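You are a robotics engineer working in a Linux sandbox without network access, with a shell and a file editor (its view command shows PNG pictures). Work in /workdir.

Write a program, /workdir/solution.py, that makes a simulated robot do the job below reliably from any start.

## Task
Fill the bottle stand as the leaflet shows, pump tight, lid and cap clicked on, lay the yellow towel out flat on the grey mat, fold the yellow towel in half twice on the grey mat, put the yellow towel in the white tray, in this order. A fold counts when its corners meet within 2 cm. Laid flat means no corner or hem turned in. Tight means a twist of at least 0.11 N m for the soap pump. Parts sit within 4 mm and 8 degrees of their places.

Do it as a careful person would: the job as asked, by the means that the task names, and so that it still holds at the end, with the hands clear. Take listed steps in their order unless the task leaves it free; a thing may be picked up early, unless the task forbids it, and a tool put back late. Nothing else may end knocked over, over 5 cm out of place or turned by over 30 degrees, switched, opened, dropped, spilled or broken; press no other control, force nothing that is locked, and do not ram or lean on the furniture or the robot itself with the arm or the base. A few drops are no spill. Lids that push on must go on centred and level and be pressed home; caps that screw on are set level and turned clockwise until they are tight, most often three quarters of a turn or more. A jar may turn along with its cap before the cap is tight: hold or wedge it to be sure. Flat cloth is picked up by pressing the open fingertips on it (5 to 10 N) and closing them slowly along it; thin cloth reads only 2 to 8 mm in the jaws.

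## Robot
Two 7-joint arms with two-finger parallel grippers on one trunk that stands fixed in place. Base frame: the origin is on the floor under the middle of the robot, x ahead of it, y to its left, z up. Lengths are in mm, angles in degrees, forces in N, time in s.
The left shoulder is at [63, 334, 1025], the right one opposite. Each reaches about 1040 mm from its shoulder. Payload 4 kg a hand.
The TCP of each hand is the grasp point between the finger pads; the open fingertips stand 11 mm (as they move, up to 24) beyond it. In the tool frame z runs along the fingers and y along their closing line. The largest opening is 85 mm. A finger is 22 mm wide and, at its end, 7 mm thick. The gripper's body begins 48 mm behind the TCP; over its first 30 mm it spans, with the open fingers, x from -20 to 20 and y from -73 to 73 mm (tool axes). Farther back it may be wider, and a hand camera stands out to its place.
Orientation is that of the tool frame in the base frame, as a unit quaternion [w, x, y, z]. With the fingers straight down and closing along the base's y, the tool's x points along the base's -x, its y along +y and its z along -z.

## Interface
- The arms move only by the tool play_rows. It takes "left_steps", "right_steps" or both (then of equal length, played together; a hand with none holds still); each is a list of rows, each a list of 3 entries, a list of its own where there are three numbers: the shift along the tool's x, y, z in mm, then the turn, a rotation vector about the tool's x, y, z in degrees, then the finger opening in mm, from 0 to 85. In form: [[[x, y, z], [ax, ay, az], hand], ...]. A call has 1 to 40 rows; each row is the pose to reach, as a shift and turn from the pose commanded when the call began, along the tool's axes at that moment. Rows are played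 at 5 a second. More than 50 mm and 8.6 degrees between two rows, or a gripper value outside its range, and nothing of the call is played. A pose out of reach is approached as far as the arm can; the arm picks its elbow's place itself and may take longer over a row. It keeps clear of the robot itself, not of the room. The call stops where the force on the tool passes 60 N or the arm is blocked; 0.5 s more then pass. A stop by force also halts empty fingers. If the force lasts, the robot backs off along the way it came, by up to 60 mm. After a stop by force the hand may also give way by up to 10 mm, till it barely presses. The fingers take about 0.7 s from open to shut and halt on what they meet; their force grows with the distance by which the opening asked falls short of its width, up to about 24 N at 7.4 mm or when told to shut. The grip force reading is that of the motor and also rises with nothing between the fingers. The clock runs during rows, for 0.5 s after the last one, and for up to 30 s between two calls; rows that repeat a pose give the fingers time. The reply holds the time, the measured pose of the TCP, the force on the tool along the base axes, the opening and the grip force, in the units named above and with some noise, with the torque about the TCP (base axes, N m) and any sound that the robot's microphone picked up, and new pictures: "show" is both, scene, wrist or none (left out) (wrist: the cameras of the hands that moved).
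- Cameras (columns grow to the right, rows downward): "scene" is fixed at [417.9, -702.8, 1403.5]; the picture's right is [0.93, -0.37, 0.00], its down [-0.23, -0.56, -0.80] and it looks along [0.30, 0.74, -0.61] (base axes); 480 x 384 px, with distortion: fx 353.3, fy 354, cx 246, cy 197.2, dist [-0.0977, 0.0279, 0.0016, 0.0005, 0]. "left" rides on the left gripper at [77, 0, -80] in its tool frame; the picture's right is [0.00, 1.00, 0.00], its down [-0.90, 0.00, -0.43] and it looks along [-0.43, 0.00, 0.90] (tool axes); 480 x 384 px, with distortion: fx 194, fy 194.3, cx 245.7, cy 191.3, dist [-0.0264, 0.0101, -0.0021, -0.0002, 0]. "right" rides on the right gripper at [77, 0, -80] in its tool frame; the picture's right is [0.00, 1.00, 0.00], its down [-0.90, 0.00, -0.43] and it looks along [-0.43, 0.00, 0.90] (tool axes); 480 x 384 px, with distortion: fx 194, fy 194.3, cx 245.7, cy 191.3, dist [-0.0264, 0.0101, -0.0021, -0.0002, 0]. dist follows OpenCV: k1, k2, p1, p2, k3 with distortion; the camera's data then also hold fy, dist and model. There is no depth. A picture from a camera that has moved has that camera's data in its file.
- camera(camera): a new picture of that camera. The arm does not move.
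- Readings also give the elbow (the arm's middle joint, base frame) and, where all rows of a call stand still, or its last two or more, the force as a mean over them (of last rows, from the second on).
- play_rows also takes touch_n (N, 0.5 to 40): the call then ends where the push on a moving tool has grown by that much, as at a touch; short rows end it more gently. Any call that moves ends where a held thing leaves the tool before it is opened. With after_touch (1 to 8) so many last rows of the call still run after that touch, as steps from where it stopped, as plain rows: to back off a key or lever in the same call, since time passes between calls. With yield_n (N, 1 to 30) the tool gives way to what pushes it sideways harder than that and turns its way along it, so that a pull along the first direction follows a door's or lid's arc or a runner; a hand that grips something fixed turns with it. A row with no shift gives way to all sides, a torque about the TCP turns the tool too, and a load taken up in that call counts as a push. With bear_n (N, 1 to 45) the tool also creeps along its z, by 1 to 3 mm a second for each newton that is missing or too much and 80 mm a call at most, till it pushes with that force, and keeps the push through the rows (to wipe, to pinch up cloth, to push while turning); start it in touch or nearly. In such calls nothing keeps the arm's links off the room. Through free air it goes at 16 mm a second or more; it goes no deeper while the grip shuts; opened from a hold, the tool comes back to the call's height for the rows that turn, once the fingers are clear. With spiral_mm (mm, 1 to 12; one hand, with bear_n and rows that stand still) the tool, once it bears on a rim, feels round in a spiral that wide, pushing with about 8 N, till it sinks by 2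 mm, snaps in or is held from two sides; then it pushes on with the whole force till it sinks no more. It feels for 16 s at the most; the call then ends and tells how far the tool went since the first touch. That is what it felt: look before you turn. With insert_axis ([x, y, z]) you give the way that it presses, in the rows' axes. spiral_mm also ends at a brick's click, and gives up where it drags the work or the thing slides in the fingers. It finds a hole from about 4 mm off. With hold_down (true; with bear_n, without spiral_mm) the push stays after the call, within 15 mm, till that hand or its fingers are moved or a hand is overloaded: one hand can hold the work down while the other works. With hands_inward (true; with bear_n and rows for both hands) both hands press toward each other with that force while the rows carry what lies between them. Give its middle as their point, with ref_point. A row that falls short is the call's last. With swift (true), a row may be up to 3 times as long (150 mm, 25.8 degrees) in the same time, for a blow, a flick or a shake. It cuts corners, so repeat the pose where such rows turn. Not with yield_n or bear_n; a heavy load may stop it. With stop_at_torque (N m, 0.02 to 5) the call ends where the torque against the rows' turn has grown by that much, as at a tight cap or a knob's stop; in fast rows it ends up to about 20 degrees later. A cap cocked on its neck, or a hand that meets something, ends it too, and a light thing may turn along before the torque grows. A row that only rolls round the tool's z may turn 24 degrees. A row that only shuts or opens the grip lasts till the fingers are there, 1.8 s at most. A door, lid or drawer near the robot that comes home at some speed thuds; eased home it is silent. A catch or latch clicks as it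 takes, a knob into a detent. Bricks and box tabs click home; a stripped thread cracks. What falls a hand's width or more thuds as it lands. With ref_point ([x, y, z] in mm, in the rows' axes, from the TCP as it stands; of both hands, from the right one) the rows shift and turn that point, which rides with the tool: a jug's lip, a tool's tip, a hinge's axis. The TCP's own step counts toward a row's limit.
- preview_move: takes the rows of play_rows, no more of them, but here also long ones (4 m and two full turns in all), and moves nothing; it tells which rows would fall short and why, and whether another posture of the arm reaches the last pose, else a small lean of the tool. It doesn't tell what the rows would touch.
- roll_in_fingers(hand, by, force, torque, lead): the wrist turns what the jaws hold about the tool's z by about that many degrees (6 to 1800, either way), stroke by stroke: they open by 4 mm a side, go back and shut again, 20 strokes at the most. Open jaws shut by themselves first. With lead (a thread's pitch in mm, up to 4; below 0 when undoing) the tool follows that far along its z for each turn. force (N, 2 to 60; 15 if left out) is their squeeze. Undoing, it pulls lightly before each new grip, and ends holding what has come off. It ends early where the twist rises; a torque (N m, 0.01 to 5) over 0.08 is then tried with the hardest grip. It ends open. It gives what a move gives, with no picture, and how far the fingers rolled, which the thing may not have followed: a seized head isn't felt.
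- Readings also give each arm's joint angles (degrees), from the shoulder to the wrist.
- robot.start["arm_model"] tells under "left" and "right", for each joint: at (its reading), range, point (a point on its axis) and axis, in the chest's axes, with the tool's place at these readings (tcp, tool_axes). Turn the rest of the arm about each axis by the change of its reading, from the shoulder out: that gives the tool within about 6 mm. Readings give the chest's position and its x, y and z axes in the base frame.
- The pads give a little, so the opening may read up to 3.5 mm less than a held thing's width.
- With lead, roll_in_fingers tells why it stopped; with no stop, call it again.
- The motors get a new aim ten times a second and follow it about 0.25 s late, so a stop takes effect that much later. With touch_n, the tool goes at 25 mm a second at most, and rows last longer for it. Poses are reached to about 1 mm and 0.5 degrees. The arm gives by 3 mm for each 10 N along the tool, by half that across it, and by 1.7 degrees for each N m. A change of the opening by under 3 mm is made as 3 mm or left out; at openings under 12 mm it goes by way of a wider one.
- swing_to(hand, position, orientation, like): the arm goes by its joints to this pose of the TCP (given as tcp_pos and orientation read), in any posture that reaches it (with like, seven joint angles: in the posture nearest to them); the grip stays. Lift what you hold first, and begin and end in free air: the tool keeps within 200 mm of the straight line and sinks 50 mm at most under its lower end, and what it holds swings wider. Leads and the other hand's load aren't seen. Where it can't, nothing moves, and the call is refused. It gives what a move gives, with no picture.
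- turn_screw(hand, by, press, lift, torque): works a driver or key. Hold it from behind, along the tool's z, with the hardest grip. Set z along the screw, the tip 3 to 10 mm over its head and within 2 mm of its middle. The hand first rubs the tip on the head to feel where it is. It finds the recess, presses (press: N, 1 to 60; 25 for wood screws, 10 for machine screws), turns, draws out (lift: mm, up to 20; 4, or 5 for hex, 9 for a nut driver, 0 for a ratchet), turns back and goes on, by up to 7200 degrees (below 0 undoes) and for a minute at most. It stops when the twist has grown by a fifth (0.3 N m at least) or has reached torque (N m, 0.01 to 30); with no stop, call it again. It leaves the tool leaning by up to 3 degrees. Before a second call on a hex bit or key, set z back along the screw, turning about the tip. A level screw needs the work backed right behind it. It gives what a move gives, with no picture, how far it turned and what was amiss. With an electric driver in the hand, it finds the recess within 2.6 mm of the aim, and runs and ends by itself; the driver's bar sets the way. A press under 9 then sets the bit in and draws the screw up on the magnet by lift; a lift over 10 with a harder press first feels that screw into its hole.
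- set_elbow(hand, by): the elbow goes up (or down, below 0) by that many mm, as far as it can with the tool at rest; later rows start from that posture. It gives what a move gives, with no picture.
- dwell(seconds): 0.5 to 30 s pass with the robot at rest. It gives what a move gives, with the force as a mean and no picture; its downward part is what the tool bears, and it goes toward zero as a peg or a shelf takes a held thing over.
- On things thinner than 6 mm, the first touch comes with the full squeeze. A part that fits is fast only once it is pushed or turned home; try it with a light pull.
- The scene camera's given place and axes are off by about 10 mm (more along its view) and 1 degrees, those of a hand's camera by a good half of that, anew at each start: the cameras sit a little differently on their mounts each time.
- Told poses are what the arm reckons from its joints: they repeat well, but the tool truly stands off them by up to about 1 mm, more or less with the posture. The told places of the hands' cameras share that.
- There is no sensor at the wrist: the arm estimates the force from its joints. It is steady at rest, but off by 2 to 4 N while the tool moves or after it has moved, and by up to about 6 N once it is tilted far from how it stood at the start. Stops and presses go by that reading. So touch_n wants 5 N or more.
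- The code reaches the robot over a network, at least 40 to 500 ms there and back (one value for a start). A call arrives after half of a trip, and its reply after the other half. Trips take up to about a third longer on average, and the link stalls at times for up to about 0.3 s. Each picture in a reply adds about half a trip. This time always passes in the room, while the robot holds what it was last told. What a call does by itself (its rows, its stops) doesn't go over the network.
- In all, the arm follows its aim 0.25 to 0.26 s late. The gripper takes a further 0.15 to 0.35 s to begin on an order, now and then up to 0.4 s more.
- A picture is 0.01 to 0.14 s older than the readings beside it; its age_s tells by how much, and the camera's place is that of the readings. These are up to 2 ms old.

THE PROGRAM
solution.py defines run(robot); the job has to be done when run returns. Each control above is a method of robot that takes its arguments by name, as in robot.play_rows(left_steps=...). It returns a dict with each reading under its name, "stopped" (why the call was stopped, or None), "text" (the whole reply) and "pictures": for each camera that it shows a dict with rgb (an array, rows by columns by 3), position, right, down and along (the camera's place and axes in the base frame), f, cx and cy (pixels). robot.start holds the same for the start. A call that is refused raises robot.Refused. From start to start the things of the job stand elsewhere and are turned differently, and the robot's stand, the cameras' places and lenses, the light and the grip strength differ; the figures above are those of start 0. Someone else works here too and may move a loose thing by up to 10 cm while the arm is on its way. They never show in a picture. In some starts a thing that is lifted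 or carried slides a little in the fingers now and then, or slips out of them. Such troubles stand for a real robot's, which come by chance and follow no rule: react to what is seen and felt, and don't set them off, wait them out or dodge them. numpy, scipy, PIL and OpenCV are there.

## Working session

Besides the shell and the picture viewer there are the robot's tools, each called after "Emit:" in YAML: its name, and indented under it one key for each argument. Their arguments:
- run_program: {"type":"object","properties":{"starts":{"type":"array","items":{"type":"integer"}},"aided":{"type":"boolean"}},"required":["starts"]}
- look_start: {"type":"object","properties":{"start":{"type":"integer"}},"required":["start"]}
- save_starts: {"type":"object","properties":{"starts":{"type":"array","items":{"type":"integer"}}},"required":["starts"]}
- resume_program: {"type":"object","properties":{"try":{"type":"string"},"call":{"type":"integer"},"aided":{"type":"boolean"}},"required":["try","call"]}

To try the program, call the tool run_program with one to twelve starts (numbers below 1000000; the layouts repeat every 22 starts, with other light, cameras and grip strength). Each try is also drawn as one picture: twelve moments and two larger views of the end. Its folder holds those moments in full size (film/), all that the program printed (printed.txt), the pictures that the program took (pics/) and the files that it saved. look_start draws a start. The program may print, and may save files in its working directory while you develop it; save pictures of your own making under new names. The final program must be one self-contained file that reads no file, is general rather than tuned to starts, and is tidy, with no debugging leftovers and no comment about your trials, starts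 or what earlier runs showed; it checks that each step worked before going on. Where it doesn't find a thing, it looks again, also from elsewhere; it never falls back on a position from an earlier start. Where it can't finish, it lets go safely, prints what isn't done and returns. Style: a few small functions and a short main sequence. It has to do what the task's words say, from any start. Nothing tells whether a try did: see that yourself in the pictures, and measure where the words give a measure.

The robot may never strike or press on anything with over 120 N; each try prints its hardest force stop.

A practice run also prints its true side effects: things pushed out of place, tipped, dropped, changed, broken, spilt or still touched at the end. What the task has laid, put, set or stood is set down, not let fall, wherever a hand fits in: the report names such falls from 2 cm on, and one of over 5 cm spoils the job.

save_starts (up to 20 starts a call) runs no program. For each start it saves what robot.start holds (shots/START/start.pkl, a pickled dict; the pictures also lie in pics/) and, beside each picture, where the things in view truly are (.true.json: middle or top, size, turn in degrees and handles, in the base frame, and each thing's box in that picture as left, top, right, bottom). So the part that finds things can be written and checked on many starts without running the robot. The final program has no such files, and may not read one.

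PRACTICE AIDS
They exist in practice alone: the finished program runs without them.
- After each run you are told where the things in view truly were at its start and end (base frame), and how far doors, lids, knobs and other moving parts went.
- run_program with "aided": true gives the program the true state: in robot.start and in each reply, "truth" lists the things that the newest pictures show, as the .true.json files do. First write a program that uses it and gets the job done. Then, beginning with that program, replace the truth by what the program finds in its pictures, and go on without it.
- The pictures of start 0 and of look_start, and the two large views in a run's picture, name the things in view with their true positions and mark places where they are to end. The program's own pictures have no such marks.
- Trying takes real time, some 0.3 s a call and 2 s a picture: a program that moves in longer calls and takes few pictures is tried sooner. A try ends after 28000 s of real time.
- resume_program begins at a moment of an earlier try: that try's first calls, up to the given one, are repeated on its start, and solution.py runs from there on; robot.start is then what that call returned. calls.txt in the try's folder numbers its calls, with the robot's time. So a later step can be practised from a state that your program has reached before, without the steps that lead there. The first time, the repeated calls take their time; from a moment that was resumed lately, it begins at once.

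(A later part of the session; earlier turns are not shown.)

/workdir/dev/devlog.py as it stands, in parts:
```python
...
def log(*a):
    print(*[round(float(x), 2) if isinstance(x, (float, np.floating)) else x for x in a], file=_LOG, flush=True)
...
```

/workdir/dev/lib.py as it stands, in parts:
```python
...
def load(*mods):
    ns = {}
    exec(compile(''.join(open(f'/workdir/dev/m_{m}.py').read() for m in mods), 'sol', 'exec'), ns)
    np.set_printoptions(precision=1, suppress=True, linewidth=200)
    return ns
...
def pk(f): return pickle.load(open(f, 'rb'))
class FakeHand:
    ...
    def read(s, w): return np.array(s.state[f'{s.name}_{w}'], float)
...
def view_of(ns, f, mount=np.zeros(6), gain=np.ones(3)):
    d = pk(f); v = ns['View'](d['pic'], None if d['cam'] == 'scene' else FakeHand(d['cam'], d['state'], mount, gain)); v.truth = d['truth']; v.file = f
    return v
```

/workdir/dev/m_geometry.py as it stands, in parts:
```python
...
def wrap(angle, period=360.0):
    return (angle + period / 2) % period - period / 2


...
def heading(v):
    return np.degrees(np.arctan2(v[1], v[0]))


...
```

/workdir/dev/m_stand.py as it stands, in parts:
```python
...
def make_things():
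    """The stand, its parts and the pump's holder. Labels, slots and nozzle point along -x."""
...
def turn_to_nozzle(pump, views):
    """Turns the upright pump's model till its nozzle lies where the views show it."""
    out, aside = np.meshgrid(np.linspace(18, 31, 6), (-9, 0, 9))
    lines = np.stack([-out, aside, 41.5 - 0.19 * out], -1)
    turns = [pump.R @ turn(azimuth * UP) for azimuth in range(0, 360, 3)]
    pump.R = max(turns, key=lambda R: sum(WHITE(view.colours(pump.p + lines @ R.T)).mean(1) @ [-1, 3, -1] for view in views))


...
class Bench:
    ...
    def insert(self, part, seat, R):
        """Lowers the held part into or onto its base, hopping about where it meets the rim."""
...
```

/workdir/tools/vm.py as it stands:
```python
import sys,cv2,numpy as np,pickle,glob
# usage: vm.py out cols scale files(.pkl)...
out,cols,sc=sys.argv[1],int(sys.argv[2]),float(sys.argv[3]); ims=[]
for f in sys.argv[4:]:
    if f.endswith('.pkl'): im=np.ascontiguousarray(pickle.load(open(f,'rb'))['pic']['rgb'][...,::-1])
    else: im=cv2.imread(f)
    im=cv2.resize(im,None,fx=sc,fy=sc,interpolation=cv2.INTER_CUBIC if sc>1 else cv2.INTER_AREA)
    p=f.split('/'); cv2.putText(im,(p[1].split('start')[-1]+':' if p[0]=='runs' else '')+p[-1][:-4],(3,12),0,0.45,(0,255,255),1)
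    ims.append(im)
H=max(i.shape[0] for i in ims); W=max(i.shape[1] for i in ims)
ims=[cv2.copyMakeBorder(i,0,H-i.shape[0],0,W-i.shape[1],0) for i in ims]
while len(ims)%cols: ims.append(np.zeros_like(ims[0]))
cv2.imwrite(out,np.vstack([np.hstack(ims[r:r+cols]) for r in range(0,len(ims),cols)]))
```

```bash
cd /workdir; grep -n "PLAN soap bottle" -A22 runs/018_start2/log.txt | cut -c1-230 | head -30; ls runs/018_start2 runs/018_start21/v; grep -n "TRUTH inspect soap" runs/018_start2/log.txt
```

```text
143:PLAN soap bottle 0.58 direct 0.01 now 0.80 seat 0.78 False 0 pick [-99.2  12.6  -0. ] [   0.    0. -100.] put [100.   0.   0.] [   0.    0. -100.]
144-#100 t=208.1 rt=281 play_rows {'swift': True} | l n=9 p=[694.1, 618.0, 870.7] w=85.1 gf=0.1 F=[1.2, 1.8, -0.1] Tz=0.0 q=[-22, 65, 11, 28, -10, 87, -145]
145-#101 t=None rt=283 camera {'camera': 'left'}
146-UNMOVED soap bottle 0.97 [-0.3 -0.3  0. ]
147-#102 t=209.8 rt=285 play_rows {} | l n=5 p=[692.9, 617.2, 850.7] w=68.4 gf=0.1 F=[0.5, -1.5, 1.6] Tz=0.07 q=[-22, 66, 11, 31, -10, 84, -145]
148-#103 t=210.6 rt=285 play_rows {} | l n=1 p=[693.3, 617.7, 850.8] w=68.4 gf=0.1 F=[1.0, -0.5, -0.6] Tz=0.12 q=[-22, 66, 11, 32, -10, 83, -145]
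149-#104 t=212.7 rt=288 play_rows {'touch_n': 8.0} | l n=8 p=[693.3, 617.3, 814.2] w=68.4 gf=0.1 F=[1.5, -1.2, 0.5] Tz=0.26 q=[-22, 67, 11, 35, -10, 79, -145]
150-#105 t=214.4 rt=289 play_rows {} | l n=1 p=[693.3, 617.3, 814.3] w=51.9 gf=35.7 F=[1.6, -1.3, 0.5] Tz=0.25 q=[-22, 67, 11, 35, -10, 79, -145]
151-GRIP soap bottle 51.9 35.7 [ 1.6 -1.3  0.5] [ 0.  -0.4 -0.4]
152-#106 t=222.8 rt=301 play_rows {'swift': False} | l n=38 p=[604.9, 156.9, 834.2] w=51.9 gf=35.5 F=[-0.1, -0.3, -1.4] Tz=0.04 q=[5, 50, -25, 75, 23, 61, -34]
153-#107 t=224.5 rt=304 play_rows {'touch_n': 6.0} | l n=5 p=[605.2, 156.2, 818.5] w=51.9 gf=35.3 F=[-0.1, -0.3, -1.8] Tz=0.11 q=[5, 51, -25, 75, 23, 59, -34] >> stopped in row 5 (left hand): the force on the tool changed by as mu
154-#108 t=225.7 rt=306 play_rows {} | l n=1 p=[605.4, 156.2, 818.7] w=68.4 gf=0.2 F=[-0.1, -0.2, 1.0] Tz=0.13 q=[5, 51, -25, 75, 23, 59, -34]
155-#109 t=227.8 rt=308 play_rows {} | l n=8 p=[604.9, 156.3, 924.5] w=68.4 gf=0.1 F=[0.8, -0.5, 1.7] Tz=0.13 q=[5, 44, -26, 68, 19, 72, -31]
156-#110 t=231.5 rt=311 play_rows {'swift': True} | l n=11 p=[675.4, 288.7, 919.6] w=85.1 gf=0.1 F=[2.6, 0.3, -0.9] Tz=-0.09 q=[-23, 77, -65, 26, 19, 104, 103]
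157-#111 t=None rt=312 camera {'camera': 'left'}
158-#112 t=236.4 rt=318 play_rows {'swift': True} | l n=12 p=[440.4, 197.1, 923.9] w=85.1 gf=0.0 F=[0.6, -1.9, 0.8] Tz=0.16 q=[87, 18, 62, 133, 19, 15, -59]
159-#113 t=None rt=320 camera {'camera': 'left'}
160-#114 t=239.8 rt=323 play_rows {'swift': True} | l n=8 p=[584.8, 7.5, 921.8] w=85.1 gf=0.0 F=[1.8, 0.6, 1.3] Tz=0.28 q=[60, 72, 58, 30, -12, 103, -103]
161-#115 t=None rt=323 camera {'camera': 'left'}
162-CONFIRM soap bottle 0.89 [-0.1  0.1  0. ] [ 0.  -0.  -1.3]
163-TRUTH inspect soap bottle err [ 0.3 -0.7  0.4] yaw -1.32 true [605.0, 157.0, 795.0] -90.0 0
164:PLAN soap bottle 0.78 direct 0.78 now 0.80 seat 0.78 True 0 pick [98.5 -2.3 17.4] [ 17.4  -0.4 -98.5] put [98.5  0.  17.4] [ 17.4   0.  -98.5]
165-#116 t=242.8 rt=326 play_rows {'swift': True} | l n=9 p=[598.5, 156.8, 876.7] w=85.1 gf=0.0 F=[-0.8, -1.0, 2.0] Tz=0.17 q=[10, 38, -15, 87, 17, 47, -31]
166-#117 t=None rt=327 camera {'camera': 'left'}
167-UNMOVED soap bottle 0.97 [-0.3 -0.   0. ]
168-#118 t=244.5 rt=329 play_rows {} | l n=5 p=[597.7, 156.7, 854.0] w=68.4 gf=0.0 F=[0.6, 0.1, 0.6] Tz=0.08 q=[11, 40, -14, 88, 18, 44, -32]
169-#119 t=245.3 rt=330 play_rows {} | l n=1 p=[597.9, 156.9, 854.1] w=68.4 gf=0.0 F=[0.6, 0.0, 0.6] Tz=0.09 q=[11, 40, -14, 88, 18, 44, -32]
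170-#120 t=247.5 rt=332 play_rows {'touch_n': 8.0} | l n=8 p=[604.4, 155.8, 818.5] w=68.4 gf=0.0 F=[-0.3, -0.3, 0.5] Tz=0.15 q=[12, 44, -13, 89, 19, 40, -33]
171-#121 t=249.1 rt=335 play_rows {} | l n=1 p=[604.5, 155.8, 818.8] w=51.9 gf=35.6 F=[0.2, 0.2, 3.7] Tz=0.16 q=[12, 44, -13, 89, 19, 40, -33]
172-GRIP soap bottle 51.9 35.6 [0.2 0.2 3.7] [ 0.4 -0.5  0.2]
runs/018_start2:
calls.txt
film
film.png
log.txt
pics
printed.txt
solution.py
v

runs/018_start21/v:
004_right.pkl
006_right.pkl
008_right.pkl
010_right.pkl
012_right.pkl
142:TRUTH inspect soap bottle err [0.3 0.7 0.4] yaw 0.76 true [693.0, 617.0, 791.0] 82.0 0
163:TRUTH inspect soap bottle err [ 0.3 -0.7  0.4] yaw -1.32 true [605.0, 157.0, 795.0] -90.0 0
```

```bash
cd /workdir; python3 tools/vm.py viz/a.png 3 0.8 runs/018_start21/v/*.pkl; cat dev/lib.py
```

```text
import glob, json, pickle, sys, os, types
import numpy as np
from scipy.spatial.transform import Rotation
def load(*mods):
    ns = {}
    exec(compile(''.join(open(f'/workdir/dev/m_{m}.py').read() for m in mods), 'sol', 'exec'), ns)
    np.set_printoptions(precision=1, suppress=True, linewidth=200)
    return ns
def shot(n):
    s = pickle.load(open(f'/workdir/shots/{n}/start.pkl', 'rb'))
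    T = {}
    for cam in ('scene', 'left', 'right'):
        for t in json.load(open(f'/workdir/shots/{n}/pics/000_{cam}.true.json'))['things']:
            T.setdefault(t['name'], {}).update(t)
    return s, T
def pics(run):
    out = {}
    for l in open(f'/workdir/runs/{run}/log.txt'):
        if l.startswith('PIC'):
            _, n, cam, tag = l.rstrip().split(' ', 3)
            out[cam, tag] = f'/workdir/runs/{run}/v/{int(n):03d}_{cam}.pkl'
    return out
def pk(f): return pickle.load(open(f, 'rb'))
class FakeHand:
    def __init__(s, name, state, mount=np.zeros(6), gain=np.ones(3)): s.name, s.state, s.mount, s.gain = name, state, mount, gain
    def read(s, w): return np.array(s.state[f'{s.name}_{w}'], float)
    def pose(s): return s.read('tcp_pos'), Rotation.from_quat(np.roll(s.read('orientation'), -1)).as_matrix()
def view_of(ns, f, mount=np.zeros(6), gain=np.ones(3)):
    d = pk(f); v = ns['View'](d['pic'], None if d['cam'] == 'scene' else FakeHand(d['cam'], d['state'], mount, gain)); v.truth = d['truth']; v.file = f
    return v
```

View /workdir/viz/a.png

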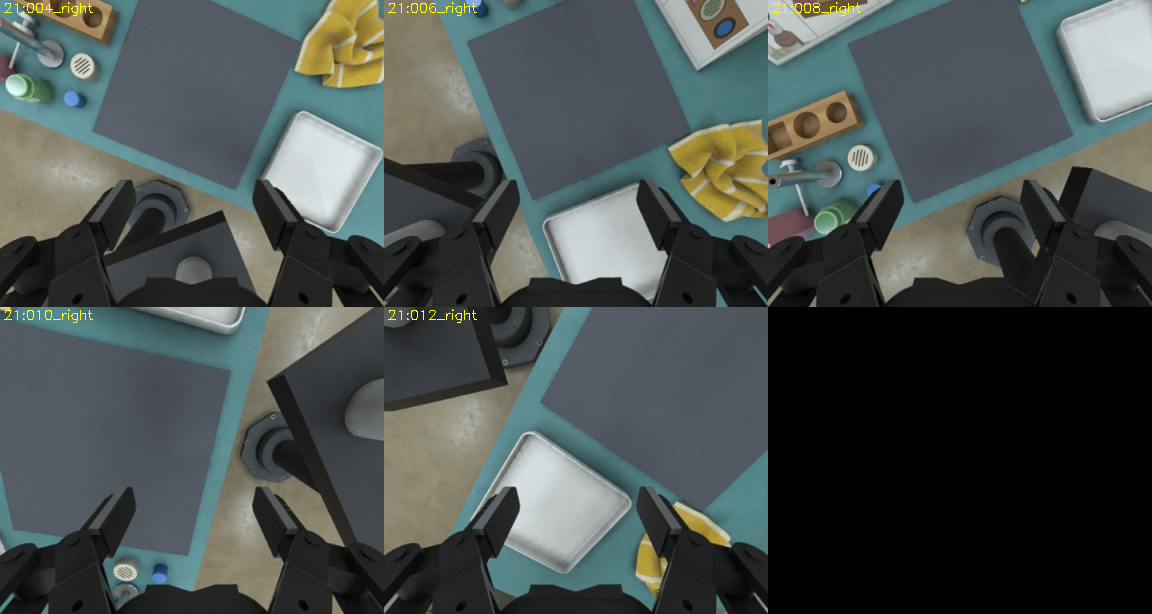

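```bash
cd /workdir; sed -n 173,178p runs/018_start2/log.txt | cut -c1-330; tail -3 runs/018_start2/log.txt | cut -c1-200
```

```text
#122 t=251.0 rt=338 play_rows {'swift': False} | l n=18 p=[635.1, 218.3, 889.9] w=0.0 gf=6.9 F=[1.7, -1.9, 0.4] Tz=0.11 q=[3, 40, -15, 81, 15, 51, -22] >> stopped in row 6 (left hand): the held thing left the tool; the commanded pose is now the measured one
TROUBLE a move stopped: stopped in row 6 (left hand): the held thing left the tool; the commanded pose is now the measured one
#123 t=252.6 rt=339 play_rows {} | l n=5 p=[635.2, 218.6, 889.8] w=0.0 gf=18.8 F=[1.1, -1.1, 0.6] Tz=0.13 q=[3, 40, -15, 81, 15, 51, -22] >> heard: thud
#124 t=253.8 rt=341 play_rows {} | l n=1 p=[635.2, 218.6, 889.8] w=16.1 gf=0.0 F=[1.2, -1.1, 0.6] Tz=0.13 q=[3, 40, -15, 81, 15, 51, -22]
#125 t=255.9 rt=343 play_rows {} | l n=8 p=[628.4, 218.9, 946.1] w=16.1 gf=0.1 F=[1.7, -1.3, 0.1] Tz=0.06 q=[3, 35, -16, 78, 14, 58, -20]
#126 t=257.9 rt=345 play_rows {'swift': True} | l n=7 p=[527.4, 427.7, 1011.9] w=85.1 gf=0.0 F=[-0.5, 0.2, 0.4] Tz=0.01 q=[-22, 16, -13, 96, 5, 54, -4]
    raise Trouble(f"the {thing.name} is not to be seen")
<run_path>.Trouble: the soap bottle is not to be seen
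```

```bash
cd /workdir; cat dev/xc.py dev/x6.py
```

```text
FAST = dict(step=80, swing=15, swift=True)
def lean(az, tilt): return turn(-tilt * toward(az + 90))
def pinch_pose(point, A, opening=0):
    """TCP for which the middle of the fingertips is over the point and their lowest edge at its height."""
    return point - A[:, 2] * tip_length(opening) + A[:, 0] * 9 * np.clip(A[2, 0] * 8, -1, 1) + UP * abs(A[2, 1]) * (opening / 2 + 7)

def lean_for(hand, point, az, least=0, want=0.3, base=None):
    best = None
    for tilt in range(least, 60, 2):
        A = aim(az, tilt) if base is None else lean(az, tilt) @ base
        e = min(hand.ease(pinch_pose(point + h * UP, A, 30), A) for h in (0, 40))
        if e >= want: return A
        if best is None or e > best[0]: best = e, A
    log('no ease', hand.name, point, az, best[0])
    return best[1]

def pinch(rig, goals, opening=44, force=8, lift=30, hover=3, shift=None):
    rig.move({h: (pinch_pose(p + 40 * UP, A, opening), A, opening) for h, (p, A) in goals.items()}, **FAST)
    rig.move({h: (pinch_pose(p + hover * UP, A, opening), A, opening) for h, (p, A) in goals.items()}, step=15)
    for h in goals:
        if shift is None: rows = [(h.p, h.R, w) for w in [opening] * 3 + [0, 0]]
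        else: rows = [(h.p + shift[h] * f * opening / 2, h.R, opening * (1 - f)) for f in (0, 0, 0, .2, .4, .6, .8, 1, 1, 1)]
        rig.play({h: rows}, bear_n=force, insert_axis=(-UP @ h.R).tolist())
    if lift: rig.move({h: (h.p + lift * UP, None, None) for h in goals}, step=15)
    log('PINCH', {h.name: float(h.read('width')) for h in goals})
    return all(h.read('width') > 1 for h in goals)

def truth(robot, tag, cam='right'):
    robot.camera(camera=cam)
    t = robot.thing('yellow towel'); log('TRUTH', tag, t and (np.array(t['own_corners']).astype(int).tolist(), t['lies_open'], t['top_z']))
    return np.array(t['own_corners']) if t else None

def carry(rig, ways, **kw):
    """ways: hand -> [(point, R)], linear between way points"""
    tr = {h: [] for h in ways}; prev = {h: (h.p, h.R) for h in ways}
    for i in range(len(next(iter(ways.values())))):
        seg = {h: (pinch_pose(np.array(w[i][0], float), w[i][1]), w[i][1]) for h, w in ways.items()}
        n = int(np.ceil(max(max(norm(seg[h][0] - prev[h][0]) / kw.get('step', 30), norm(turn_of(prev[h][1].T @ seg[h][1])) / 8, 1) for h in ways)))
        for h in ways:
            rv = turn_of(prev[h][1].T @ seg[h][1])
            tr[h] += [(prev[h][0] + (seg[h][0] - prev[h][0]) * k / n, prev[h][1] @ turn(rv * k / n), h.opening) for k in range(1, n + 1)]
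        prev = seg
    return rig.play(tr)

def blend(A, B, f): return A @ turn(turn_of(A.T @ B) * f)

def release(rig, hands, opening=44, back=None):
    rig.move({h: (h.p + UP * abs(h.R[2, 1]) * opening / 2, None, opening) for h in hands})
    rig.play({h: [(h.p + d * (-h.R[:, 2] if back is None else back) + e * UP, h.R, opening) for d, e in ((15, 0), (35, 5), (45, 35), (45, 70))] for h in hands})

def across(hand, point, inward, side=0, want=0.15, sides=(1, -1)):
    """closing along `inward`, fingers pointing inward by `side`, leaning along the edge as little as reach allows"""
    best = None
    for tilt in sorted(range(-56, 57, 2), key=abs):
        for s in sides:
            az = heading(inward) + 90 * s
            A = lean(heading(inward), side) @ aim(az, tilt)
            e = min(hand.ease(pinch_pose(point + h * UP, A, 30), A) for h in (0, 30))
            if best is None or e > best[0]: best = e, A
        if best[0] >= want: return best[1]
    log('no ease', hand.name, point, best[0])
    return best[1]

def pinch2(rig, goals, opening=44, force=8, lift=15, hover=3):
    """goals: hand -> (point under the inner fingertip's pad edge, inward, R)"""
    def pose(p, inward, A, up):
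        y = A[:, 1] * np.sign(A[:, 1] @ inward)
        return p + up * UP - y * opening / 2 - A[:, 2] * tip_length(opening) + A[:, 0] * 9 * np.clip(A[2, 0] * 8, -1, 1), y
    rig.move({h: (pose(p, t, A, 45)[0], A, opening) for h, (p, t, A) in goals.items()}, **FAST)
    rig.move({h: (pose(p, t, A, hover)[0], A, opening) for h, (p, t, A) in goals.items()}, step=15)
    for h, (p, t, A) in goals.items():
        rows = [(h.p + t * f * opening / 2, h.R, opening * (1 - f)) for f in (0, 0, 0, .2, .4, .6, .8, 1, 1, 1)]
        rig.play({h: rows}, bear_n=force, insert_axis=(-UP @ h.R).tolist())
    rig.move({h: (h.p + lift * UP, None, None) for h in goals}, step=15)
    log('PINCH', {h.name: float(h.read('width')) for h in goals})
    return min(h.read('width') for h in goals)

STARTS = [13, 20, 10, 3, 0, 9, 15, 19, 7, 8, 14, 17]
def run(robot):
    robot = Spy(robot); rig = Rig(robot); L, R = rig.hands
    V = STARTS.index(START)
    park = {L: (np.array([480., 430, 1000]), aim(0, 10)), R: (np.array([480., -330, 1000]), aim(0, 10))}
    for h in (L, R): rig.swing(h, *park[h])
    def look(tag):
        rig.move({R: ([640, 20, 980], aim(30, 20), 85), L: (*park[L], 85)}, **FAST)
        c = truth(robot, tag); return c, np.array(robot.thing('yellow towel')['centre'])
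    def flat(v): return unit(at_height(v, 0))
    def name(c):
        far = sorted(np.argsort(c[:, 0])[2:], key=lambda k: -c[k][1]); near = sorted(np.argsort(c[:, 0])[:2], key=lambda k: -c[k][1])
        return far, near
    tw = robot.thing('yellow towel'); c = np.array(tw['own_corners']); cen = np.array(tw['centre'])
    t = flat(cen - c[3])
    for d in (52, 62, 75):
        P = at_height(c[3] + t * d, 747)
        if pinch2(rig, {R: (P, t, across(R, P, t))}, lift=40) > 2.6: break
        release(rig, [R])
    Q = np.array([572., 208, 755]); B = across(R, Q, toward(-45))
    carry(rig, {R: [([700, 20, 850], blend(R.R, B, .5)), ([585, 185, 790], B), (Q, B)]})
    release(rig, [R], opening=30, back=toward(135) * .6)
    for attempt in range(3):
        c, cen = look('dragged')
        if attempt and robot.thing('yellow towel')['lies_open'] > 0.95: break
        i, j = name(c)[1]; w = flat(c[j] - c[i]); t = cross(UP, w); W = min(norm(c[i] - c[j]), 312) - 34
        if pinch2(rig, {h: (at_height(c[k], 747) + 32 * t + 16 * s * w, t, aim(heading(t) - s * 90)) for h, k, s in ((L, i, 1), (R, j, -1))}) < 2.5:
            release(rig, [L, R]); continue
        way = [(740, 960, 10), (880, 1050, 38), (895, 1025, 40), (860, 1000, 36), (760, 945, 24), (640, 830, 15), (560, 762, 15), (556, 754, 15)]
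        if V % 2: way = [(680, 900, 10), (800, 1040, 30), (880, 1045, 38), (885, 1005, 38), (800, 975, 30), (700, 900, 20), (600, 790, 15), (556, 754, 15)]
        carry(rig, {h: [([x, 90 + s * W / 2, z], lean(0, t) @ aim(-s * 90)) for x, z, t in way] for h, s in ((L, 1), (R, -1))})
        release(rig, [L, R], opening=24, back=toward(180) * .6)
    far, near = name(c)
    d_in, side, end = [28, 36][V % 2], [0, 6][V // 2 % 2], [10, 16, 22][V // 4]
    log('MODE', d_in, side, end)
    arc = lambda apex, end: ((0.1, 0.5 * apex), (0.35, apex), (0.6, apex), (0.88, 0.55 * apex), (1, end))
    goals, ways = {}, {}
    for n, (h, s) in enumerate(((L, 1), (R, -1))):
        a, b = at_height(c[near[n]], 747), at_height(c[far[n]], 747); t = flat(b - a); w = flat(c[near[1 - n]] - a)
        P, Q = a + d_in * t + 16 * w, b - (d_in - 9) * t + 16 * w; A = aim(-s * 90); B = lean_for(h, Q + 12 * UP, 0, 0, 0.12, A)
        goals[h] = (P, t, lean(0, side) @ A); ways[h] = [(P + (Q - P) * f + z * UP, blend(A, B, f)) for f, z in arc(90, end)]
    pinch2(rig, goals)
    carry(rig, ways, step=25); truth(robot, 'f1 held', 'left')
    release(rig, [L, R], opening=24, back=t)
    pairs = list(zip(near, far)); c0 = c
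    c, cen = look('fold1'); log('F1', [np.round(c[a] - c[b]).tolist() for a, b in pairs], 'moved', [np.round(c[b] - c0[b])[:2].tolist() for a, b in pairs])
    # fold 2
    lft, rgt = [at_height((c[a] + c[b]) / 2, 753) for a, b in pairs]
    t = flat(rgt - lft); u = cross(UP, t); u = u * np.sign(u @ (cen - lft))
    along, d_in, side = [70, 55][V // 6], [28, 36, 44][V % 3], [14, 7][V // 3 % 2]
    log('F2MODE', along, d_in, side)
    P, Q = lft + along * u + d_in * t, rgt + along * u - (d_in - 12) * t
    rig.go(R, *park[R], **FAST)
    A = across(L, P, t, side); B = across(L, Q + 25 * UP, t, -8)
    if pinch2(rig, {L: (P, t, A)}, hover=5) < 6:
        rig.go(L, L.p - 13 * UP); release(rig, [L]); pinch2(rig, {L: (P, t, A)}, hover=5, force=14)
    carry(rig, {L: [(P + (Q - P) * f + z * UP, blend(A, B, f)) for f, z in arc(100, 16)]}, step=25)
    truth(robot, 'f2 held', 'left')
    release(rig, [L], opening=28, back=t)
    c0 = c; c, cen = look('fold2'); log('F2', [np.round(c[a] - c[b]).tolist() for a, b in zip(*pairs)], 'all', np.round(c - c.mean(0))[:, :2].tolist())
    rig.go(R, at_height(cen, 880) - 70 * toward(20), aim(20, 25), **FAST); robot.camera(camera='right')
    # carry
    tray = at_height(robot.start['truth'][[k['name'] for k in robot.start['truth']].index('white tray')]['top'], 744) if 'top' in robot.start['truth'][[k['name'] for k in robot.start['truth']].index('white tray')] else at_height(robot.thing('white tray')['centre'], 744)
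    q = c.mean(0); style = V % 4; log('CMODE', style)
    if style < 3:
        h = R; along, d_in, side, op = [(70, 40, 18, 60), (40, 34, 20, 50), (70, 50, 12, 70)][style]
        P = at_height(q + along * u - d_in * t, 765); A = across(R, P, -t, side)
        pinch2(rig, {R: (P, -t, A)}, opening=op, hover=10, force=10, lift=25)
        Q = tray + (70 - along) * toward(0) + (75 - d_in + 15) * toward(-90); B = across(R, Q, toward(90), 35); out = toward(-90)
    else:
        h = L; rig.go(R, *park[R], **FAST); dg = unit(u - t)
        P = at_height(q + 24 * dg, 746); A = lean_for(L, P, heading(-dg), 0, 0.15)
        pinch(rig, {L: (P, A)}, opening=85, force=6, lift=25)
        out = toward(-45); Q = tray + 80 * out; B = lean_for(L, Q, -45, 0, 0.15)
    carry(rig, {h: [(at_height(P, 850) - 40 * out, A), (at_height(P, 960) - 60 * out, A)]}); truth(robot, 'lifted', 'scene')
    carry(rig, {h: [(Q - 150 * out + 200 * UP, blend(A, B, .3)), (Q - 130 * out + 135 * UP, blend(A, B, .3)), (Q - 50 * out + 75 * UP, B), (Q + 18 * UP, B)]}, step=25)
    release(rig, [h], opening=44, back=out * .3)
    rig.move({R: (tray + 150 * UP - 70 * toward(20), aim(20, 25), 85), L: (*park[L], 85)}, **FAST)
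    c = truth(robot, 'tray'); log('F3', np.round(c - c.mean(0))[:, :2].tolist(), np.round(robot.thing('yellow towel')['centre'] - tray))
```

```bash
cd /workdir; python3 -c "
import json
for t in json.load(open('shots/0/pics/000_scene.true.json'))['things']:
    if 'towel' in t['name'] or 'tray' in t['name'] or 'mat' in t['name']: print(t)
"; ls runs | tr '\n' ' '; grep -n "def rays" -A22 dev/old2_view.py
```

```text
{'name': 'yellow towel', 'centre': [925.0, -164.0, 758.0], 'corners': [[986.0, -266.0, 764.0], [988.0, -38.0, 745.0], [773.0, -96.0, 748.0], [836.0, -196.0, 748.0]], 'top_z': 795.0, 'own_corners': [[898.0, -189.0, 743.0], [948.0, -261.0, 743.0], [961.0, -50.0, 743.0], [773.0, -96.0, 748.0]], 'lies_open': 0.39, 'box': [289, 202, 396, 260]}
{'name': 'grey mat', 'top': [715.0, 90.0, 744.0], 'size': [380.0, 380.0], 'yaw': -90.0}
{'name': 'white tray', 'top': [632.0, -280.0, 744.0], 'size': [224.0, 224.0], 'yaw': -87.0}
{'name': 'white tray', 'centre': [632.0, -280.0, 752.0], 'size': [230.0, 230.0, 25.0], 'yaw': -87.0, 'tilt': 0, 'foot_top_z': [740.0, 765.0], 'box': [206, 251, 343, 369]}
003_start18 004_start1 005_start1 006_start1 006_start10 006_start2 006_start3 006_start4 006_start9 007_start1 007_start13 007_start19 007_start3 007_start7 007_start9 008_start1 008_start13 008_start19 008_start3 008_start7 008_start9 009_start0 009_start1 009_start13 009_start14 009_start15 009_start17 009_start19 009_start20 009_start3 009_start7 009_start8 009_start9 010_start0 010_start10 010_start13 010_start15 010_start19 010_start20 010_start3 010_start9 011_start10 011_start13 011_start20 011_start25 011_start3 011_start32 011_start35 011_start42 011_start47 011_start54 011_start57 011_start64 012_start0 012_start10 012_start13 012_start14 012_start15 012_start17 012_start19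 012_start20 012_start3 012_start7 012_start8 012_start9 013_cal.pkl 013_start0 013_start13 013_start18 013_start4 014_start13 014_start18 014_start4 015_start13 015_start18 015_start4 016_start0 016_start13 016_start18 016_start2 016_start4 016_start5 017_start13 017_start4 018_start2 018_start21 018_start4 018_start5 018_start6 018_start9 71:    def rays(self, pixels):
72-        flat = cv2.undistortPoints(((np.reshape(pixels, (-1, 1, 2)) - self.centre) / self.focus), np.eye(3), self.dist)[:, 0]
73-        return np.c_[flat, np.ones(len(flat))] @ self.axes.T
74-
75-    def on_level(self, pixels, z):
76-        rays = self.rays(pixels)
77-        return self.position + rays * ((z - self.position[2]) / rays[:, 2])[:, None]
78-
79-
80-def tints(rgb):
81-    """Red and blue against green, as logarithms, and green itself."""
82-    red, green, blue = np.moveaxis(rgb + 4.0, -1, 0)
83-    return np.log(red / green), np.log(blue / green), green
84-
85-
86-def is_table(rgb):
87-    red, blue, green = tints(rgb)
88-    return (red < -0.19) & (abs(blue) < 0.17) & (green > 45)
89-
90-
91-def is_mat(rgb):
92-    red, blue, green = tints(rgb)
93-    return (abs(red) < 0.15) & (blue > -0.1) & (blue < 0.2) & (green > 45) & (green < 150)
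```

```bash
cd /workdir; cat > /tmp/t1.py <<'E'
import sys; sys.path.insert(0,'/workdir/dev')
from lib import *
ns=load('geometry','motion','view','things','stand'); globals().update(ns)
import re
files=[]
for s in (4,5,6,9):
    L=open(f'/workdir/runs/018_start{s}/log.txt').read().split('\n')
    out=[]
    for i,l in enumerate(L):
        if l.startswith('TRUTH stroke soap pump'):
            n=int(re.match(r'#(\d+)',L[i-1]).group(1)); f=glob.glob(f'/workdir/runs/018_start{s}/v/{n:03d}_*.pkl')[0]
            d=pk(f); v=view_of(ns,f,d['mount'],d['gain'])
            T={t['name']:t for t in d['truth']}
            pump=make_things()[6]
            z=T['soap pump']['centre'][2]-824+740+100.5-0.5
            pump.p=np.array([*T['soap bottle']['centre'][:2],z]) ; pump.R=np.eye(3)
            turn_to_nozzle(pump,[v]); out.append(round(wrap(heading(pump.R[:,0])-T['soap pump']['yaw']-90))); files.append(f)
    print(s,out)
print(' '.join(files[:8]))
E
python3 /tmp/t1.py | tee /tmp/o; python3 tools/vm.py viz/a.png 4 0.6 $(tail -1 /tmp/o)
```

```text
4 [-6, -5, 10, 4, -5, -8, 4, 5, -10, -58, -63, -17]
5 [6, 3, -17, 0, -1, -10, -5, -1, 6]
6 [-12, -8, -1, -177, -12, 5, 4, -13]
9 [-11, -5, 3, 5, -11, -10, 2, 3]
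/workdir/runs/018_start4/v/158_left.pkl /workdir/runs/018_start4/v/164_left.pkl /workdir/runs/018_start4/v/170_left.pkl /workdir/runs/018_start4/v/176_left.pkl /workdir/runs/018_start4/v/182_left.pkl /workdir/runs/018_start4/v/188_left.pkl /workdir/runs/018_start4/v/194_left.pkl /workdir/runs/018_start4/v/200_left.pkl
```

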